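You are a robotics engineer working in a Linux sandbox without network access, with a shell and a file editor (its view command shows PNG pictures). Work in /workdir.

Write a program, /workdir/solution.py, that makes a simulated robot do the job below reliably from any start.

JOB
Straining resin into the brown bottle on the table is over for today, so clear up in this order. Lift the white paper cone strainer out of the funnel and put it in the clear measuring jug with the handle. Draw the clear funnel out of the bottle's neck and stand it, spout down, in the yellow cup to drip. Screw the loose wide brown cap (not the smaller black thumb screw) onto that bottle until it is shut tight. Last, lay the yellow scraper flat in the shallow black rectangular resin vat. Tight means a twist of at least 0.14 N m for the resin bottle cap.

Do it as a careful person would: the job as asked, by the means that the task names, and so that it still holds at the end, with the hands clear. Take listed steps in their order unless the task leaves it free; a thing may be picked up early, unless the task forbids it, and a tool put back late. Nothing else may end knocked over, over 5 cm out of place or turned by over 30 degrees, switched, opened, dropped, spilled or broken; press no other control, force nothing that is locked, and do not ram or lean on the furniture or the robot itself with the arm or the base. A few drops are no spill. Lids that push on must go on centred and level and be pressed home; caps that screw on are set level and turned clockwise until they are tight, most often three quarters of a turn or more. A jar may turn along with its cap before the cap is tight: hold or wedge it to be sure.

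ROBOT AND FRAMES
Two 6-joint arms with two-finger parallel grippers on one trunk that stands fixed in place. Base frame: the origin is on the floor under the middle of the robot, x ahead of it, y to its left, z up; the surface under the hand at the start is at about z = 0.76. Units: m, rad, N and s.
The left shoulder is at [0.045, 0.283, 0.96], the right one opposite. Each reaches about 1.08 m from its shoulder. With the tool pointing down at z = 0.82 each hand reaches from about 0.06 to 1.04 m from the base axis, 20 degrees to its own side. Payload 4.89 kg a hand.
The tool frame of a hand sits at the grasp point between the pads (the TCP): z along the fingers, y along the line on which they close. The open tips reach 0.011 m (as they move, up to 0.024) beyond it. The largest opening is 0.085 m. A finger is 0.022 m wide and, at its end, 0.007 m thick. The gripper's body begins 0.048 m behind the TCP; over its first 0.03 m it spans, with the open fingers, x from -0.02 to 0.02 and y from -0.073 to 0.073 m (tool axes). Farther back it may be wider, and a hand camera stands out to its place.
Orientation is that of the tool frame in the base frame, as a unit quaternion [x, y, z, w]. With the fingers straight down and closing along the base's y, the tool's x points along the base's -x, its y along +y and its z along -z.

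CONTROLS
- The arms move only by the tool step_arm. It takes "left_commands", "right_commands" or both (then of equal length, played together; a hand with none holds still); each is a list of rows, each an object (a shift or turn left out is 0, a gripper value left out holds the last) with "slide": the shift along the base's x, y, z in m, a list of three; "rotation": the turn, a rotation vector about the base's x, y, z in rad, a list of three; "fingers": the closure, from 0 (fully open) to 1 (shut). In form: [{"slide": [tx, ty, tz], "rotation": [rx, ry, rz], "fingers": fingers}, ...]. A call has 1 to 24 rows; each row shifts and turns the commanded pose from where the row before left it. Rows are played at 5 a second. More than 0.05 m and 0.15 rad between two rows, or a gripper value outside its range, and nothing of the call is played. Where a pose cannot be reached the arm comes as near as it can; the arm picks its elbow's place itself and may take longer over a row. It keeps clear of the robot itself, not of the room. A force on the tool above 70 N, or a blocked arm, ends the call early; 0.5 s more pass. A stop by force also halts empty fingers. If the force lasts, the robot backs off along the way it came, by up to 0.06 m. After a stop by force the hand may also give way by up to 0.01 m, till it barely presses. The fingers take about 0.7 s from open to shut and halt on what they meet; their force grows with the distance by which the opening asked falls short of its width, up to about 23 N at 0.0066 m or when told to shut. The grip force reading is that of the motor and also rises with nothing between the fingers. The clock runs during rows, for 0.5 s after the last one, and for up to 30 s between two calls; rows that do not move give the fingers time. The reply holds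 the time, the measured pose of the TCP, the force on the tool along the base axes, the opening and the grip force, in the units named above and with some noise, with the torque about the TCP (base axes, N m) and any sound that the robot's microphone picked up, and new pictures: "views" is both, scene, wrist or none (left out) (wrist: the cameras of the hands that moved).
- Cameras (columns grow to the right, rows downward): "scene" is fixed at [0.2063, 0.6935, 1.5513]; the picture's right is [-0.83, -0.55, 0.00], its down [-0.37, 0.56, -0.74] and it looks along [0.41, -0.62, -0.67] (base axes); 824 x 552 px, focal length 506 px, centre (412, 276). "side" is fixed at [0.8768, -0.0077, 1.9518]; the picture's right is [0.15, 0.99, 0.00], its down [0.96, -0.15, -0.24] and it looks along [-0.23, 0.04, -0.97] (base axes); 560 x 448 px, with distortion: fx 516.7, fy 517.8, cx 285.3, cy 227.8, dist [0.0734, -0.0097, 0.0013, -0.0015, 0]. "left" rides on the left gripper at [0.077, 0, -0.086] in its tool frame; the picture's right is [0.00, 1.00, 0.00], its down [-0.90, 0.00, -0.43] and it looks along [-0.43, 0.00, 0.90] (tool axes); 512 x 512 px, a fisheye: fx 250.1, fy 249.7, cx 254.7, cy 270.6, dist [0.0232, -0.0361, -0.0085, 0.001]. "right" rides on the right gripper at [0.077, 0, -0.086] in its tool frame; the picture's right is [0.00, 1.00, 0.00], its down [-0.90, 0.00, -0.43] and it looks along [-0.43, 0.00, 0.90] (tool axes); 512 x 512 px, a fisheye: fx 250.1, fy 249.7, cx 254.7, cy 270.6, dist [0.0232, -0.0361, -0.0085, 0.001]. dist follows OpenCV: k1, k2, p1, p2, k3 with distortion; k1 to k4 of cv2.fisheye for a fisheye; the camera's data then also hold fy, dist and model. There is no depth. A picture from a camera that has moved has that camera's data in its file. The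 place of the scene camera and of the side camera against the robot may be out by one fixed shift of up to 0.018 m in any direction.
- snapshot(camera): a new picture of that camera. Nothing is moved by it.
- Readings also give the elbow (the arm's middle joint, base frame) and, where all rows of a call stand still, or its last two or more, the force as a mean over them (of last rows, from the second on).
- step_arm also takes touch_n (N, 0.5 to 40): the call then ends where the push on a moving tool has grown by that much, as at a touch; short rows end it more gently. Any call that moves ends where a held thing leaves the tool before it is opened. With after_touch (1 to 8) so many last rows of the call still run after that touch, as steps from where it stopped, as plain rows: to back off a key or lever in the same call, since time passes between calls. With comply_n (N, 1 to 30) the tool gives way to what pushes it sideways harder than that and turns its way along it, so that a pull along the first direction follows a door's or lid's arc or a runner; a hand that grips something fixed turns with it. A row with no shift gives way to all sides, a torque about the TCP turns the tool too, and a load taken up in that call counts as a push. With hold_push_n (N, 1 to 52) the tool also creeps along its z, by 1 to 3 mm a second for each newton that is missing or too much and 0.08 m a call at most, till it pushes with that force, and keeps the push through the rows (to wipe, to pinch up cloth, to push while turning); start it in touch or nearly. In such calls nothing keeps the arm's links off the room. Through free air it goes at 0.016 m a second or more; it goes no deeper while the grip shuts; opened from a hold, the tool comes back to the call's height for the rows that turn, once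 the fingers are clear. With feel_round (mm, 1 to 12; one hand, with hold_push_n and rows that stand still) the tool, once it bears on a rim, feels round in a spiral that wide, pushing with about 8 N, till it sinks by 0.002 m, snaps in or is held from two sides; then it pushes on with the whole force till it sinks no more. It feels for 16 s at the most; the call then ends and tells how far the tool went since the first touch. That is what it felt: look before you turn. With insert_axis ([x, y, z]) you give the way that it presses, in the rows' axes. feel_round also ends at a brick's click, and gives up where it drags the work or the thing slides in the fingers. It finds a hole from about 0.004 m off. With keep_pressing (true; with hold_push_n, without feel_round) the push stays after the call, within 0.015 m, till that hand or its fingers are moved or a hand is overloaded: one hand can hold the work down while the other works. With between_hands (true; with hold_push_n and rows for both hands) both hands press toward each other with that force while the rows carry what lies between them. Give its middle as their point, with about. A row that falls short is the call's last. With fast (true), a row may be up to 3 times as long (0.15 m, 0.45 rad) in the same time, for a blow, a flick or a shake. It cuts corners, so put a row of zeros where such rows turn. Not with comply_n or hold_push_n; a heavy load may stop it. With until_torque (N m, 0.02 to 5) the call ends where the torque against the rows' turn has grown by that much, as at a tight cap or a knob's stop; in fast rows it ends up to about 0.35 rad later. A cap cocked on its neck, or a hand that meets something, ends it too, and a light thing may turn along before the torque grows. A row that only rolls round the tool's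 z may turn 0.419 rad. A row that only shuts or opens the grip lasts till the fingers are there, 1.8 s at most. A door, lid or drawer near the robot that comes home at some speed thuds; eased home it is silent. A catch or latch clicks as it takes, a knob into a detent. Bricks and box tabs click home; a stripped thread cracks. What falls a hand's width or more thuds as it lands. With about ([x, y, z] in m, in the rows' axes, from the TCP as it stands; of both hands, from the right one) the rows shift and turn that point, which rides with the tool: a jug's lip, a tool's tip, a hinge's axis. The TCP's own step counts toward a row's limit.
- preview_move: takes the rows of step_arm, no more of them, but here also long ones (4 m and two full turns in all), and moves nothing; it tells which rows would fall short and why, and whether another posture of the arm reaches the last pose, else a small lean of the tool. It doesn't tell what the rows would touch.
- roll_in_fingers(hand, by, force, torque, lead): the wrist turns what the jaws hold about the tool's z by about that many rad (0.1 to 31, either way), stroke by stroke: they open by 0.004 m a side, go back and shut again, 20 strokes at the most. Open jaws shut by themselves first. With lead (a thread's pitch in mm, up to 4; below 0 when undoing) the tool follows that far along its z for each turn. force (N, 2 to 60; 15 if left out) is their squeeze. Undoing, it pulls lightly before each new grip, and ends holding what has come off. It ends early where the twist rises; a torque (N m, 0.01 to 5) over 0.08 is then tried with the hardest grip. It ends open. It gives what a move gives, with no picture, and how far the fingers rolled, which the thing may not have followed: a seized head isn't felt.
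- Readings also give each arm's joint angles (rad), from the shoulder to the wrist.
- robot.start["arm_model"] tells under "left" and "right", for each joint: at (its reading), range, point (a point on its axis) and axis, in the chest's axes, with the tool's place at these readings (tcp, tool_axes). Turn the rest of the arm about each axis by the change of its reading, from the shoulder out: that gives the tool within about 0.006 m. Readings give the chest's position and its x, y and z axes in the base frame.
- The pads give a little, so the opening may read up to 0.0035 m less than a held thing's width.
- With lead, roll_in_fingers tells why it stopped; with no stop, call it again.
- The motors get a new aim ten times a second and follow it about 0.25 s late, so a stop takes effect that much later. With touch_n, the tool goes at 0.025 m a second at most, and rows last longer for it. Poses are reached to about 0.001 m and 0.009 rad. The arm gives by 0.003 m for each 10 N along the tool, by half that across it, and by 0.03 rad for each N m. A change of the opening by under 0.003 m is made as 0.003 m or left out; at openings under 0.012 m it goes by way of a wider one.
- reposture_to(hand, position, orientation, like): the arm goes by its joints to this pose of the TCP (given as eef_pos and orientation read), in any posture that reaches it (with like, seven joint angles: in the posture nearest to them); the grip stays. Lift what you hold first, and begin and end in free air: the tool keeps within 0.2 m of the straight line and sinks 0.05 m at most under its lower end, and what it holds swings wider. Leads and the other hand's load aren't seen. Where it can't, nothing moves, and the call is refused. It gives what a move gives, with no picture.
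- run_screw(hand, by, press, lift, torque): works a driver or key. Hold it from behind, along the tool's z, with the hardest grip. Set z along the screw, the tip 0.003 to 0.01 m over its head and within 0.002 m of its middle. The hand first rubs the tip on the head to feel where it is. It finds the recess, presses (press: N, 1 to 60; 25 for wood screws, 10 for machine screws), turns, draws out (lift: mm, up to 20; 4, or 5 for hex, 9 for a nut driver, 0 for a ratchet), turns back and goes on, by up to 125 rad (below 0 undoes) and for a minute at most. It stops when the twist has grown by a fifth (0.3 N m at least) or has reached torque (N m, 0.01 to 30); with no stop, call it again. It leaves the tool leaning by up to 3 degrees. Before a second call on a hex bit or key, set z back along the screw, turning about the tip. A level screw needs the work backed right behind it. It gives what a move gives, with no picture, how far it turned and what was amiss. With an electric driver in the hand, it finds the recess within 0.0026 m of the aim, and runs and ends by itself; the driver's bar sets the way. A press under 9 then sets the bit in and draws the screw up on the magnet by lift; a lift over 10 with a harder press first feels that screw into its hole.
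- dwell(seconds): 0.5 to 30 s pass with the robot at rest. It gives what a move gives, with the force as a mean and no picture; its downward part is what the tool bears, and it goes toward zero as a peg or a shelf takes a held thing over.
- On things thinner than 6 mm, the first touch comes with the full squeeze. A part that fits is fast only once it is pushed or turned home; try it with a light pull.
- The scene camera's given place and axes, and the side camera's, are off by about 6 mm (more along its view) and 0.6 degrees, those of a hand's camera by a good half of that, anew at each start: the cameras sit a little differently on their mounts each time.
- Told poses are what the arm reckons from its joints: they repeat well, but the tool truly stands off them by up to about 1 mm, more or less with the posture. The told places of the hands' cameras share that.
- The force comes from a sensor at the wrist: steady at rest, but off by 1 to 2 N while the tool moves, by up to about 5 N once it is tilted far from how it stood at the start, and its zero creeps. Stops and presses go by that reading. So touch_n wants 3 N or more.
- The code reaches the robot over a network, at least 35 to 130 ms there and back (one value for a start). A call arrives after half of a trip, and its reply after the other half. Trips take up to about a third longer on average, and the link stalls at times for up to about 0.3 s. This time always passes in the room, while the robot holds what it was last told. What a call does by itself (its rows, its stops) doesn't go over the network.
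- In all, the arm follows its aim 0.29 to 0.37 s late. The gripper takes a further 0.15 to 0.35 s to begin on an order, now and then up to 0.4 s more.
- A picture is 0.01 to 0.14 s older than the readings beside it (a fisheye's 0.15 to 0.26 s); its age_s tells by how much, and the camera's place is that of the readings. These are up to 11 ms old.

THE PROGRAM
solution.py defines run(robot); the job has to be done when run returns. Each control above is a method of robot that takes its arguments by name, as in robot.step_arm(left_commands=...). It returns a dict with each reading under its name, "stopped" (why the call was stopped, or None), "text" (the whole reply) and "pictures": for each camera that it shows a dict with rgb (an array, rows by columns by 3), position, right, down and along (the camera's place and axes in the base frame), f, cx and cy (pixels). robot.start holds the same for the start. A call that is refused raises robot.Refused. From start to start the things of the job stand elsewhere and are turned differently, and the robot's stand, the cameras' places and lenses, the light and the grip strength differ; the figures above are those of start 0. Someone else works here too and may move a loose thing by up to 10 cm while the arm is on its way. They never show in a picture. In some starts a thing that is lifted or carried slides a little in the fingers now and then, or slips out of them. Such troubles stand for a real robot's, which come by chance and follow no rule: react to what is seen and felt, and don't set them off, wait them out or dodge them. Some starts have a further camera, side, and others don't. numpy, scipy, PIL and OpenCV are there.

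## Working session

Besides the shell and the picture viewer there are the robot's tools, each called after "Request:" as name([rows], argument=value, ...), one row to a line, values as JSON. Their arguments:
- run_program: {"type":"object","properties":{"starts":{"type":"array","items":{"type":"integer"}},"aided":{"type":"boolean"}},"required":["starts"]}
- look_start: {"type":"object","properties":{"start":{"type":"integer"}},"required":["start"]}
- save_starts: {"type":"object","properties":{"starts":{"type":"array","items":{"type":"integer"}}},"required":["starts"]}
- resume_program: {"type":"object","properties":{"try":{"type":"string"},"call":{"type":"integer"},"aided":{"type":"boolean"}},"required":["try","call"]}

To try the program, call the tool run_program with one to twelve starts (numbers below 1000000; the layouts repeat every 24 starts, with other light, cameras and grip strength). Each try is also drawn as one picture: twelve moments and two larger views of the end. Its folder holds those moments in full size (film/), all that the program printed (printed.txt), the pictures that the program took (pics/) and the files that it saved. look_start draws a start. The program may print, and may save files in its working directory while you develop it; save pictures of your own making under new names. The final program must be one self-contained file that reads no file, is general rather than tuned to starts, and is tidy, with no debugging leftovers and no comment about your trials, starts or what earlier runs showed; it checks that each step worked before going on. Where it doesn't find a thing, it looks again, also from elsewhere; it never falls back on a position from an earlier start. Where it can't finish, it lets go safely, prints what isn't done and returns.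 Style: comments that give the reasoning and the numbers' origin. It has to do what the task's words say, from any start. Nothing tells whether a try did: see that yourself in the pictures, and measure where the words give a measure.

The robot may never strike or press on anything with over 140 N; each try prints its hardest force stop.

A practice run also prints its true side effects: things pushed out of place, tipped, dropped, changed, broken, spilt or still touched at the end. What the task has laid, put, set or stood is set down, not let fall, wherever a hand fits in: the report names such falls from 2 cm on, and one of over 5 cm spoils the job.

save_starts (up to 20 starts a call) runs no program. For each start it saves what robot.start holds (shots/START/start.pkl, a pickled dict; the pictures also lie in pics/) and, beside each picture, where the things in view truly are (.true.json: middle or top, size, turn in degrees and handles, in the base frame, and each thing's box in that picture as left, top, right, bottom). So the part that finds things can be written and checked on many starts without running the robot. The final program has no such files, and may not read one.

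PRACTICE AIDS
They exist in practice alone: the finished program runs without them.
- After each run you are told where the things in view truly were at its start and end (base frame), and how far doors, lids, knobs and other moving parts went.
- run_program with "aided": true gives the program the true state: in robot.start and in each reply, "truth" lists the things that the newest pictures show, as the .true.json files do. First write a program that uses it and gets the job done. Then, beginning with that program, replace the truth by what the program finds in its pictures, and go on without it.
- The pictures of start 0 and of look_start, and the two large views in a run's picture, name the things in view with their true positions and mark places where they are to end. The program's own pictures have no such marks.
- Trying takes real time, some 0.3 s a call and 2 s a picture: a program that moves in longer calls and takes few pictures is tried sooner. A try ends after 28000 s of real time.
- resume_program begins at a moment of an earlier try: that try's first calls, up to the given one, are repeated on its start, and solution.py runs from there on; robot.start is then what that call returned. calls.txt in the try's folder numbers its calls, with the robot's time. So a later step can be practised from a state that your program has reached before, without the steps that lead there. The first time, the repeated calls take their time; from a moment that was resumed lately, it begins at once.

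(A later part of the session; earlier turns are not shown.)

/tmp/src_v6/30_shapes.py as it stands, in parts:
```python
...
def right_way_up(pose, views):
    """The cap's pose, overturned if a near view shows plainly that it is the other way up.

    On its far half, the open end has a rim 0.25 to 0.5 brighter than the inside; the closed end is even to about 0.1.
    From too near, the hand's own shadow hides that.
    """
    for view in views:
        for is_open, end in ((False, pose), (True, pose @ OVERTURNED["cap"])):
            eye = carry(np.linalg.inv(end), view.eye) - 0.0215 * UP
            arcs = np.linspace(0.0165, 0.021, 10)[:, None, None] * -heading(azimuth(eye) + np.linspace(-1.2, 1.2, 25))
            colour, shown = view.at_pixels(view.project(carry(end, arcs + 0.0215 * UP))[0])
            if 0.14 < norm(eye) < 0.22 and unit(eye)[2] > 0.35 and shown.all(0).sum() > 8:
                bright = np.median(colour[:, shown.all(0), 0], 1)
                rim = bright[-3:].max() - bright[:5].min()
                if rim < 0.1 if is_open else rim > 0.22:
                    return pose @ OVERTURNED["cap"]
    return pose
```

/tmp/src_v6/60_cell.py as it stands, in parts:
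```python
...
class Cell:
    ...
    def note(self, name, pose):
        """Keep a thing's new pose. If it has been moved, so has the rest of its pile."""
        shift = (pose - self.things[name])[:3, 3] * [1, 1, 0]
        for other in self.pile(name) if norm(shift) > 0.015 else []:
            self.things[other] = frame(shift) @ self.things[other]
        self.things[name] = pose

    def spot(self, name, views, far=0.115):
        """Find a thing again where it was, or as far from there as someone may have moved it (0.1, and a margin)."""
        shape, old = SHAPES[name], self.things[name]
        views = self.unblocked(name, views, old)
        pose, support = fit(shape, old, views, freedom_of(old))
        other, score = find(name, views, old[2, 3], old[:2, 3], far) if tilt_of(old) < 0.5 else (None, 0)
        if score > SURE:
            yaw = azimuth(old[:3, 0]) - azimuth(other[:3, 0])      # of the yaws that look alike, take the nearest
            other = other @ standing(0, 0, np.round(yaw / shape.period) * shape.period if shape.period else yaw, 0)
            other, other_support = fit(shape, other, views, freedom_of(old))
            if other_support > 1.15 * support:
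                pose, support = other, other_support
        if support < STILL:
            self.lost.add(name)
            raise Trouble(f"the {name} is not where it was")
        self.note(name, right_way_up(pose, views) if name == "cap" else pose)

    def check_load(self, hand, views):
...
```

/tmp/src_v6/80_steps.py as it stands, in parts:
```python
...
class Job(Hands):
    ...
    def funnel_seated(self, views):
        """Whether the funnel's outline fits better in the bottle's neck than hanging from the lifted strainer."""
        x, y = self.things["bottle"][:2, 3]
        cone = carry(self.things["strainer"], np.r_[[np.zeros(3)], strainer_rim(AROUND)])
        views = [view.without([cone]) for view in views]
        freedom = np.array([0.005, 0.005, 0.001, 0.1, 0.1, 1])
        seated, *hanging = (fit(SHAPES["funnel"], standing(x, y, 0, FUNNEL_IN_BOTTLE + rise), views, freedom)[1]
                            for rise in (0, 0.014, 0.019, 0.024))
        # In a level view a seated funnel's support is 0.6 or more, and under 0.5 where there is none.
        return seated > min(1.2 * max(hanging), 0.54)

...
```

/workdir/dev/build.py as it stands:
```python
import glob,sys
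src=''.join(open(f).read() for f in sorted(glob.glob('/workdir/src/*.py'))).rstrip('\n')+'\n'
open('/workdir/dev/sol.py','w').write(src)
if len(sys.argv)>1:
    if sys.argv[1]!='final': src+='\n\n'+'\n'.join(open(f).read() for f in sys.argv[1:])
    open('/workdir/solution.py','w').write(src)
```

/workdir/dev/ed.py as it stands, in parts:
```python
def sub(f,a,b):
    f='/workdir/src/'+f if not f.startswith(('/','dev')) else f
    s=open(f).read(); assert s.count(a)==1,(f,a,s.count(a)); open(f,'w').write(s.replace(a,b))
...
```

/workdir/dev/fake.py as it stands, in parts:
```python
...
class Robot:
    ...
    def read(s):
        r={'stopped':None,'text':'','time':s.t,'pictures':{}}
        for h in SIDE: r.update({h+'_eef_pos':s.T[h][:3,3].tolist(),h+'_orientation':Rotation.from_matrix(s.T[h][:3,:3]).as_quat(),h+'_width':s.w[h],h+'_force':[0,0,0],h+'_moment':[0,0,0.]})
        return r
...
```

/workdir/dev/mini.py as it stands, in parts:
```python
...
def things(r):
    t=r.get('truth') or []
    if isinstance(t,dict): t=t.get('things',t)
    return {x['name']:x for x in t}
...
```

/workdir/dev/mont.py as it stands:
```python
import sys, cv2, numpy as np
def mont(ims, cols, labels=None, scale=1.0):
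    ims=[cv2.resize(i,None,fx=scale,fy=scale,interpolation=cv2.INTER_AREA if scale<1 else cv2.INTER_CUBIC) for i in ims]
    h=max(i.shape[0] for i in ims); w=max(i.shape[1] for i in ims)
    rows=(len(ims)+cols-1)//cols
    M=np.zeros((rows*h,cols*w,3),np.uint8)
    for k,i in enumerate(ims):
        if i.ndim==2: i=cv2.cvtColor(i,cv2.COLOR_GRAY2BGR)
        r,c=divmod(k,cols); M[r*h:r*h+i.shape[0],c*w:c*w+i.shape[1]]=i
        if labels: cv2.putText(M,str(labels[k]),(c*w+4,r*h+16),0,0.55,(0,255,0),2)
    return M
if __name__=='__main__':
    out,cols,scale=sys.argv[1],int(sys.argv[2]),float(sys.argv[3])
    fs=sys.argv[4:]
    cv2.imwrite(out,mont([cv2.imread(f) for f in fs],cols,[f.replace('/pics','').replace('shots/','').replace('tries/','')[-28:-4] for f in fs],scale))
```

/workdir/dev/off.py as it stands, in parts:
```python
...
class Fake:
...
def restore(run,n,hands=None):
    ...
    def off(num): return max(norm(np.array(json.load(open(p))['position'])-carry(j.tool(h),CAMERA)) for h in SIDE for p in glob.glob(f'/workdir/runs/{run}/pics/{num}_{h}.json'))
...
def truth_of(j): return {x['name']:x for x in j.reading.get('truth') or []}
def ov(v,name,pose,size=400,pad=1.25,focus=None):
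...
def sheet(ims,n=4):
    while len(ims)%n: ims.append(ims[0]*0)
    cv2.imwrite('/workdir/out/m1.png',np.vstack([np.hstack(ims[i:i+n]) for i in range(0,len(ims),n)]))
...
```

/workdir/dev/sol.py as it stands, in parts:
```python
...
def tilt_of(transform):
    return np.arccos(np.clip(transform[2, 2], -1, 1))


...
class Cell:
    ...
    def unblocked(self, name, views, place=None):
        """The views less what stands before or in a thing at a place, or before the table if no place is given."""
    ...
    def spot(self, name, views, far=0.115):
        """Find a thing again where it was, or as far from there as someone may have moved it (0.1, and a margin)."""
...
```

View /workdir/out/m1.png

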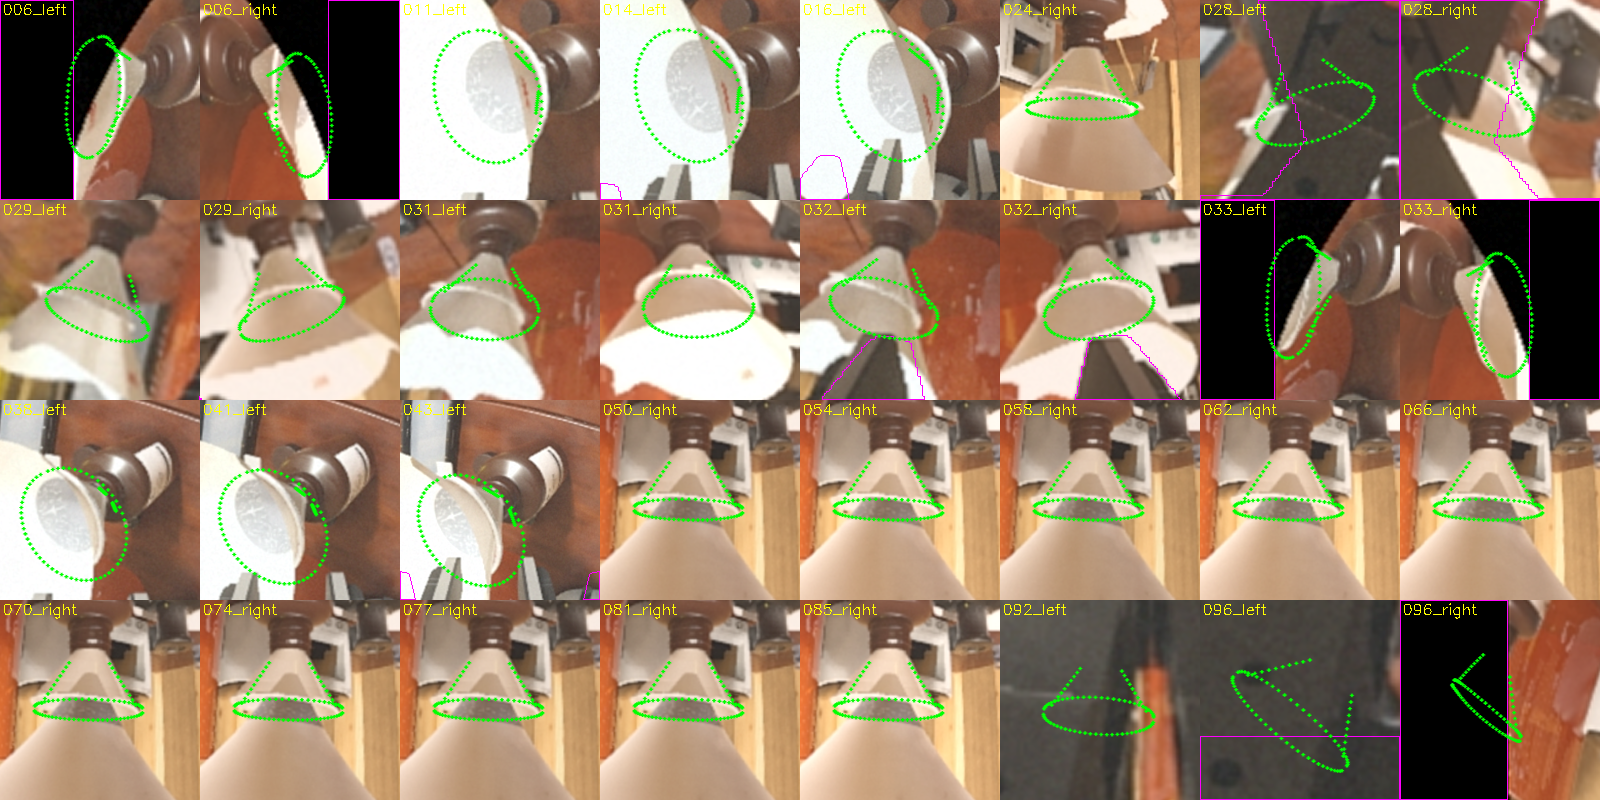

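```bash
cd /workdir && grep -n "^#\(7[5-9]\|8[0-9]\|9[0-9]\|10[0-9]\|11[0-9]\) " runs/037_start2017/log.txt | cut -c1-170; cat > /tmp/a.py <<'EOF'
exec(open('/workdir/dev/off.py').read())
run='037_start2017'; ims=[]
for n in (90,95,99):
    j,V=restore(run,n); t=truth_of(j); print(n,j.things['cap'][:3,3].round(4),t.get('resin bottle cap'),t.get('grey resin bottle'))
    old=j.things['cap'].copy(); W=j.unblocked('cap',V,old); j.spot('cap',V); print(j.things['cap'][:3,3].round(4),np.degrees(tilt_of(j.things['cap'])))
    for v in W: ims+= [ov(v,'cap',old,380,1.8),ov(v,'cap',j.things['cap'],380,1.8)]
sheet(ims,4)
EOF
python /tmp/a.py
```

```text
56:#76 t195 check_load (right) -> 0.712 cap [0.879, -0.087, 0.801] tilt 1 yaw 0 | err [0, 1, 1] tilt 0 yaw -90.0 w 0.0428 
57:#79 t205 watch (left [0.738, 0.116, 0.933] 0.150) -> None  
58:#80 t206 check_load (right) -> 0.771 cap [0.737, 0.116, 0.954] tilt 1 yaw -0 | err [-1, 1, 2] tilt 1 yaw -90.0 w 0.0428 
59:#80 t206 spot (bottle) -> 0.444 bottle [0.738, 0.119, 0.76] tilt 0 yaw 0 | err [-1, 2, 0] tilt 0 yaw -92.0 
60:#80 t206 line_up (cap bottle) -> [-0.001, 0.0003, 0.0] [0.88 0.72 0.67 0.65] 
61:#82 t208 check_load (right) -> 0.739 cap [0.737, 0.119, 0.953] tilt 0 yaw 0 | err [-1, 1, 2] tilt 0 yaw -90.0 w 0.0428 
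62:#82 t208 spot (bottle) -> 0.501 bottle [0.738, 0.119, 0.76] tilt 0 yaw -0 | err [-1, 2, 0] tilt 0 yaw -92.0 
63:#82 t208 line_up (cap bottle) -> [-0.0012, -0.0002, 0.0] [0.85 0.71 0.65 0.64] 
64:#83 t209 bring (right 0.040) -> (. [0.736, 0.118, 0.94, 0.316, 0.111, -0.014])  
65:#85 t212 check_load (right) -> 0.726 cap [0.737, 0.118, 0.937] tilt 0 yaw -0 | err [-2, 1, 1] tilt 1 yaw -90.0 w 0.0428 
66:#85 t212 spot (bottle) -> 0.507 bottle [0.737, 0.119, 0.76] tilt 0 yaw 0 | err [-2, 2, 0] tilt 0 yaw -92.0 
67:#85 t212 line_up (cap bottle) -> [-0.0008, -0.0002, 0.0] [0.94 0.66 0.58 0.64] 
68:#86 step_arm STOP ['touch'] [[0.736, 0.118, 0.944]]
69:#87 t215 check_load (right) -> 0.643 cap [0.736, 0.119, 0.916] tilt 0 yaw -0 | err [-2, 1, 1] tilt 1 yaw -90.0 w 0.0428 
70:#87 t215 spot (bottle) -> 0.629 bottle [0.736, 0.119, 0.76] tilt 0 yaw 0 | err [-2, 2, 0] tilt 1 yaw -91.0 
71:#87 t215 line_up (cap bottle) -> [-0.0009, -0.0003, 0.0] [0.69 0.6  0.61 0.69] 
72:#89 t219 put (right) -> None  cpu 1.5
73:#90 t220 spot (cap) -> 0.637 cap [0.736, 0.117, 0.938] tilt 179 yaw -0 | err [-1, 1, 1] tilt 0 yaw -90.0 
74:#90 move (cap) RAISED Trouble('the cap does not rest properly in the bottle')
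75:#90 close_bottle () RAISED Trouble('the cap does not rest properly in the bottle')
76:#93 t229 recover () -> None  
77:#93 t229 plan_pick (cap) -> (left .)  cpu 1.4
78:#95 t235 spot (cap) -> 0.679 cap [0.736, 0.116, 0.918] tilt 2 yaw -0 | err [-2, 0, 3] tilt 0 yaw -90.0 
79:#95 t235 grip (left cap . 0.066) -> False w 0.0648 
80:#95 t235 plan_pick (cap) -> (left .)  
81:#97 t237 spot (cap) -> 0.757 cap [0.735, 0.116, 0.919] tilt 2 yaw -0 | err [-2, 0, 4] tilt 0 yaw -90.0 
82:#99 t240 spot (cap) -> 0.714 cap [0.734, 0.117, 0.92] tilt 3 yaw -0 | err [-3, 0, 5] tilt 0 yaw -90.0 
83:#101 t244 spot (cap) -> 0.680 cap [0.737, 0.116, 0.918] tilt 1 yaw -0 | err [-1, 0, 3] tilt 0 yaw -90.0 
84:#102 t246 grip (left cap . 0.066) -> True w 0.0428 
85:#104 t249 check_load (left) -> 0.809 cap [0.737, 0.116, 0.956] tilt 1 yaw -0 | err [-1, 0, 2] tilt 0 yaw -90.0 w 0.0428 
86:#105 t253 watch (right [0.736, 0.119, 0.933] 0.150) -> None  
87:#106 t254 check_load (left) -> 0.849 cap [0.737, 0.115, 0.955] tilt 1 yaw -0 | err [-1, -1, 1] tilt 0 yaw -90.0 w 0.0428 
88:#106 t254 spot (bottle) -> 0.666 bottle [0.737, 0.116, 0.76] tilt 0 yaw 0 | err [0, 0, 0] tilt 0 yaw -91.0 
89:#106 t254 line_up (cap bottle) -> [-0.0002, -0.0009, 0.0] [0.8  0.75 0.95 0.78] 
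90:#107 t256 bring (left 0.040) -> (. [0.736, 0.116, 0.946, -0.313, -0.056, -0.005])  
91:#109 t258 check_load (left) -> 0.710 cap [0.736, 0.116, 0.938] tilt 1 yaw -0 | err [0, 0, 2] tilt 1 yaw -90.0 w 0.0428 
92:#109 t258 spot (bottle) -> 0.700 bottle [0.736, 0.116, 0.76] tilt 0 yaw 0 | err [-1, 0, 0] tilt 0 yaw -91.0 
93:#109 t258 line_up (cap bottle) -> [0.0004, -0.0007, 0.0] [0.68 0.64 0.83 0.75] 
94:#110 step_arm STOP ['touch'] [[0.736, 0.117, 0.949]]
95:#111 t262 check_load (left) -> 0.636 cap [0.737, 0.116, 0.916] tilt 1 yaw -0 | err [-1, -1, 1] tilt 0 yaw -90.0 w 0.0428 
96:#111 t262 spot (bottle) -> 0.636 bottle [0.736, 0.116, 0.76] tilt 0 yaw 0 | err [-1, 0, 0] tilt 0 yaw -91.0 
97:#111 t262 line_up (cap bottle) -> [0.0007, -0.0005, 0.0] [0.66 0.66 0.75 0.69] 
98:#113 t265 put (left) -> None  cpu 1.3
99:#114 t266 spot (cap) -> 0.725 cap [0.736, 0.116, 0.915] tilt 1 yaw -0 | err [-1, 0, 0] tilt 0 yaw -90.0 
100:#114 t266 move (cap) -> None  cpu 3.2
101:#114 t266 plan_hold (left) -> (9.461 left . [0.0, 0.0, 0.0])  
102:#114 t266 plan_hold (right) -> (4.513 right . [-0.047, -0.065, 0.0])  
103:#117 t273 spot (bottle) -> 0.688 bottle [0.736, 0.117, 0.76] tilt 0 yaw 0 | err [-1, 1, 0] tilt 0 yaw -91.0 
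104:#119 t277 spot (bottle) -> 0.624 bottle [0.736, 0.116, 0.76] tilt 0 yaw 0 | err [-1, 0, 0] tilt 0 yaw -91.0 
90 [0.7365 0.1192 0.915 ] {'name': 'resin bottle cap', 'centre': [0.738, 0.116, 0.926], 'size': [0.043, 0.043, 0.022], 'yaw': -90.0, 'tilt': 0, 'foot_top_z': [0.915, 0.937]} {'name': 'grey resin bottle', 'centre': [0.738, 0.116, 0.844], 'size': [0.075, 0.075, 0.168], 'yaw': -91.0, 'tilt': 0, 'foot_top_z': [0.76, 0.928]}
[0.7365 0.1171 0.9378] 179.134194219784
95 [0.7365 0.1171 0.9378] {'name': 'resin bottle cap', 'centre': [0.738, 0.116, 0.926], 'size': [0.043, 0.043, 0.022], 'yaw': -90.0, 'tilt': 0, 'foot_top_z': [0.915, 0.937]} {'name': 'grey resin bottle', 'centre': [0.738, 0.116, 0.844], 'size': [0.075, 0.075, 0.168], 'yaw': -91.0, 'tilt': 0, 'foot_top_z': [0.76, 0.928]}
[0.7359 0.1162 0.9177] 1.5446466189778794
99 [0.7353 0.1162 0.9189] {'name': 'resin bottle cap', 'centre': [0.738, 0.116, 0.926], 'size': [0.043, 0.043, 0.022], 'yaw': -90.0, 'tilt': 0, 'foot_top_z': [0.915, 0.937]} {'name': 'grey resin bottle', 'centre': [0.738, 0.116, 0.844], 'size': [0.075, 0.075, 0.168], 'yaw': -91.0, 'tilt': 0, 'foot_top_z': [0.76, 0.928]}
[0.7344 0.1167 0.9201] 2.6203336345624524
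```

View /workdir/out/m1.png

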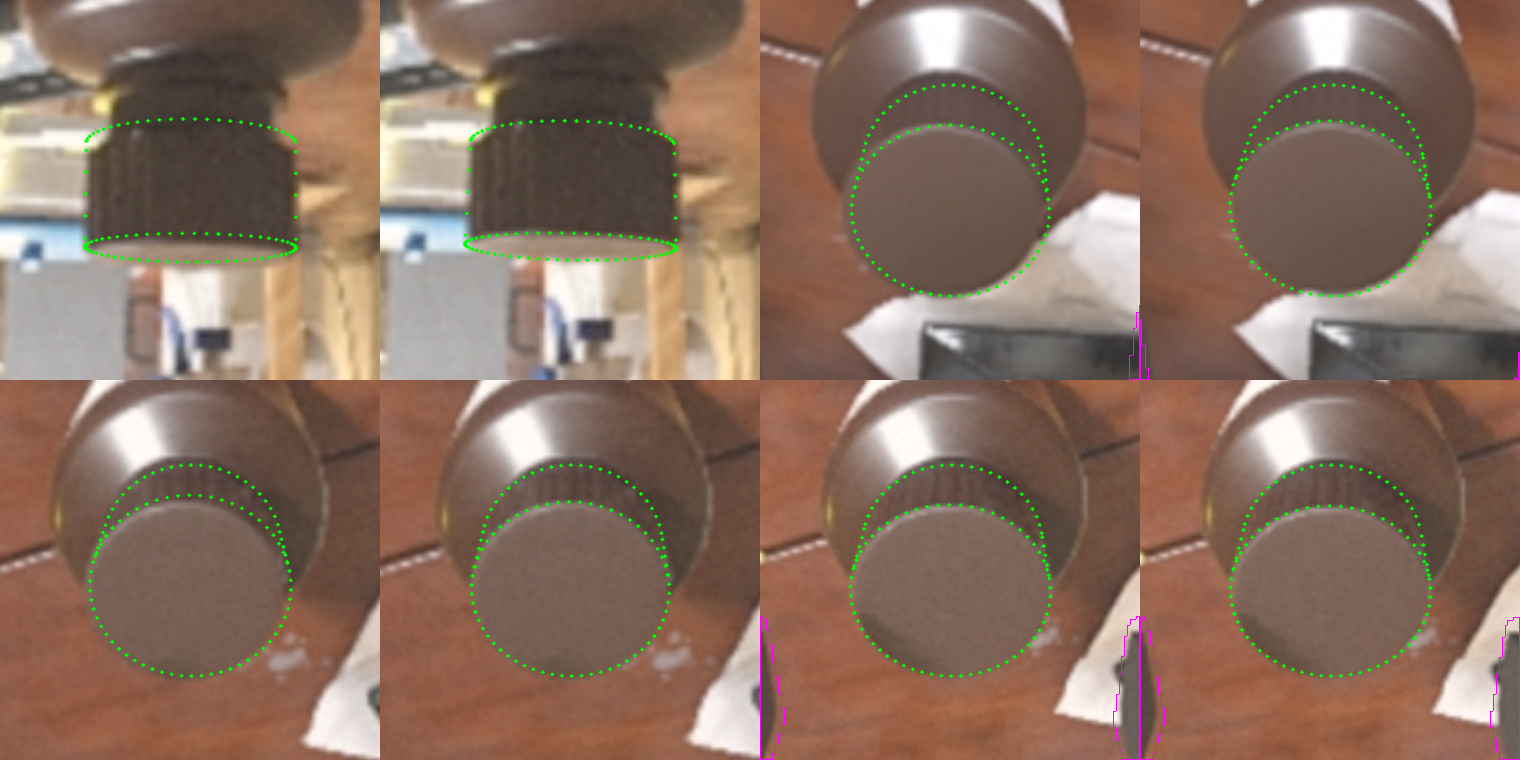

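```bash
cd /workdir && cat > /tmp/e.py <<'EOF'
exec(open('/workdir/dev/ed.py').read())
sub('60_cell.py','''        self.note(name, right_way_up(pose, views) if name == "cap" else pose)
''','''        self.note(name, right_way_up(pose, views) if name == "cap" and name in self.unsettled else pose)
''')
sub('30_shapes.py','''    """The cap's pose, overturned if a near view shows plainly that it is the other way up.
''','''    """A fallen cap's pose, overturned if a near view shows plainly that it is the other way up.
''')
sub('80_steps.py','''        x, y = self.things["bottle"][:2, 3]
        cone''','''        x, y = self.things["strainer"][:2, 3]       # its tip marks the funnel's axis
        cone''')
s=open('src/20_camera.py').read().replace('trial','guess'); open('src/20_camera.py','w').write(s)
EOF
python /tmp/e.py; grep -n guess src/20_camera.py; cat > /tmp/a.py <<'EOF'
exec(open('/workdir/dev/off.py').read())
import re
_fit=sol.fit; FS=[]
def fit2(*a,**k):
    r=_fit(*a,**k); FS.append(r[1]); return r
sol.fit=fit2
for run in sorted(os.path.basename(r) for r in glob.glob('runs/03[147]*')):
    for l in open(f'runs/{run}/log.txt'):
        m=re.match(r'#(\d+) t\d+ funnel_seated \(\) -> (\w+) (.*)',l)
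        if not m: continue
        j,V=restore(run,int(m.group(1))); r=j.funnel_seated(V)
        print(run[4:],m.group(1),m.group(2),m.group(3)[:40],'->',r,np.round(FS[-4:],2),((j.things['strainer']-j.things['bottle'])[:2,3]*1000).round())
EOF
python /tmp/a.py
```

```text
167:        def misfit(guess):
170:                view.set_mount(guess)
173:            return np.r_[np.einsum("nij,nj->ni", weights, gaps[:, :2] * 1000).ravel(), guess / spread]
start23 34 False [0.878, 0.991] [0.48 0.56 0.64 0.53]  -> True [0.57 0.71 0.6  0.55] [-3. -5.]
start23 37 True [0.878, 0.991] [0.58 0.46 0.6  0.73]  -> True [0.57 0.65 0.56 0.77] [-3. -5.]
start37 17 True [0.887, 0.98] [0.76 0.27 0.21 0.09]  -> True [0.77 0.37 0.27 0.26] [-2.  4.]
start38 17 True [0.887, 0.98] [0.76 0.29 0.11 0.08]  -> True [0.74 0.29 0.11 0.11] [-2. -0.]
start39 17 False [0.888, 0.98] [0.25 0.29 0.4  0.  ]  -> False [0.24 0.4  0.49 0.  ] [-1. -2.]
start39 20 True [0.888, 0.979] [0.74 0.16 0.08 0.  ]  -> True [0.73 0.16 0.3  0.  ] [-1. -2.]
start40 17 False [0.904, 1.005] [0.26 0.49 0.51 0.  ]  -> False [0.29 0.5  0.52 0.  ] [-1.  1.]
start40 20 True [0.888, 0.98] [0.74 0.35 0.25 0.  ]  -> True [0.74 0.3  0.12 0.  ] [-1.  1.]
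start41 17 True [0.887, 0.98] [0.7  0.29 0.31 0.  ]  -> True [0.68 0.29 0.32 0.45] [-0. -0.]
start43 17 True [0.887, 0.981] [0.82 0.42 0.41 0.3 ]  -> True [0.57 0.44 0.39 0.27] [-0. -2.]
start44 17 True [0.888, 0.979] [0.76 0.29 0.2  0.12]  -> True [0.76 0.29 0.21 0.14] [1. 1.]
start45 17 True [0.887, 0.98] [0.83 0.5  0.43 0.  ]  -> True [0.83 0.5  0.44 0.  ] [-1.  0.]
start46 17 True [0.889, 0.978] [0.75 0.21 0.08 0.09]  -> True [0.69 0.25 0.2  0.16] [-3.  3.]
start48 17 False [0.902, 1.003] [0.21 0.58 0.29 0.  ]  -> False [0.27 0.5  0.   0.  ] [-2.  2.]
start48 20 True [0.886, 0.981] [0.72 0.31 0.56 0.  ]  -> True [0.7  0.21 0.   0.  ] [-3.  2.]
start49 17 True [0.887, 0.98] [0.74 0.36 0.39 0.  ]  -> True [0.76 0.35 0.37 0.  ] [-4. -2.]
start51 17 False [0.904, 1.006] [0.17 0.35 0.51 0.55]  -> False [0.32 0.34 0.51 0.57] [-2.  4.]
start51 20 True [0.886, 0.983] [0.69 0.38 0.35 0.23]  -> True [0.69 0.34 0.33 0.22] [-2.  4.]
start53 17 True [0.887, 0.98] [0.78 0.25 0.21 0.16]  -> True [0.75 0.25 0.2  0.14] [-2.  2.]
start54 17 False [0.914, 1.006] [0.23 0.28 0.23 0.26]  -> False [0.23 0.27 0.22 0.26] [-1. -1.]
start54 20 True [0.888, 0.979] [0.7  0.22 0.15 0.13]  -> True [0.7  0.25 0.16 0.13] [-1. -1.]
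start58 17 True [0.889, 0.978] [0.77 0.3  0.   0.  ]  -> True [0.77 0.28 0.   0.  ] [-2. -1.]
start2016 17 False [0.901, 1.0] [0.16 0.42 0.69 0.  ]  -> False [0.15 0.44 0.68 0.  ] [-1.  0.]
start2016 20 True [0.888, 0.978] [0.71 0.21 0.4  0.  ]  -> True [0.71 0.23 0.   0.  ] [-1.  0.]
start2017 17 False [0.895, 0.991] [0.52 0.7  0.51 0.  ]  -> False [0.34 0.7  0.42 0.  ] [-2. -2.]
start2017 20 False [0.894, 0.99] [0.5  0.71 0.55 0.  ]  -> False [0.49 0.73 0.38 0.  ] [-2. -1.]
start2017 23 False [0.893, 0.989] [0.49 0.7  0.38 0.  ]  -> False [0.48 0.65 0.38 0.39] [-2. -1.]
start2017 26 False [0.892, 0.988] [0.47 0.46 0.18 0.  ]  -> False [0.49 0.53 0.41 0.  ] [-2. -2.]
start2017 29 True [0.886, 0.981] [0.78 0.4  0.14 0.  ]  -> True [0.77 0.33 0.3  0.  ] [-2. -1.]
start2027 17 False [0.906, 1.006] [0.28 0.49 0.69 0.51]  -> False [0.21 0.51 0.7  0.54] [-1.  0.]
start2027 20 True [0.886, 0.983] [0.76 0.27 0.11 0.11]  -> True [0.8  0.44 0.11 0.12] [-1.  1.]
```

```bash
cd /workdir && python dev/build.py final && awk 'length>120' solution.py | wc -l; cp solution.py /tmp/final_v2.py; cp -r src /tmp/src_v7
```

```text
0
```

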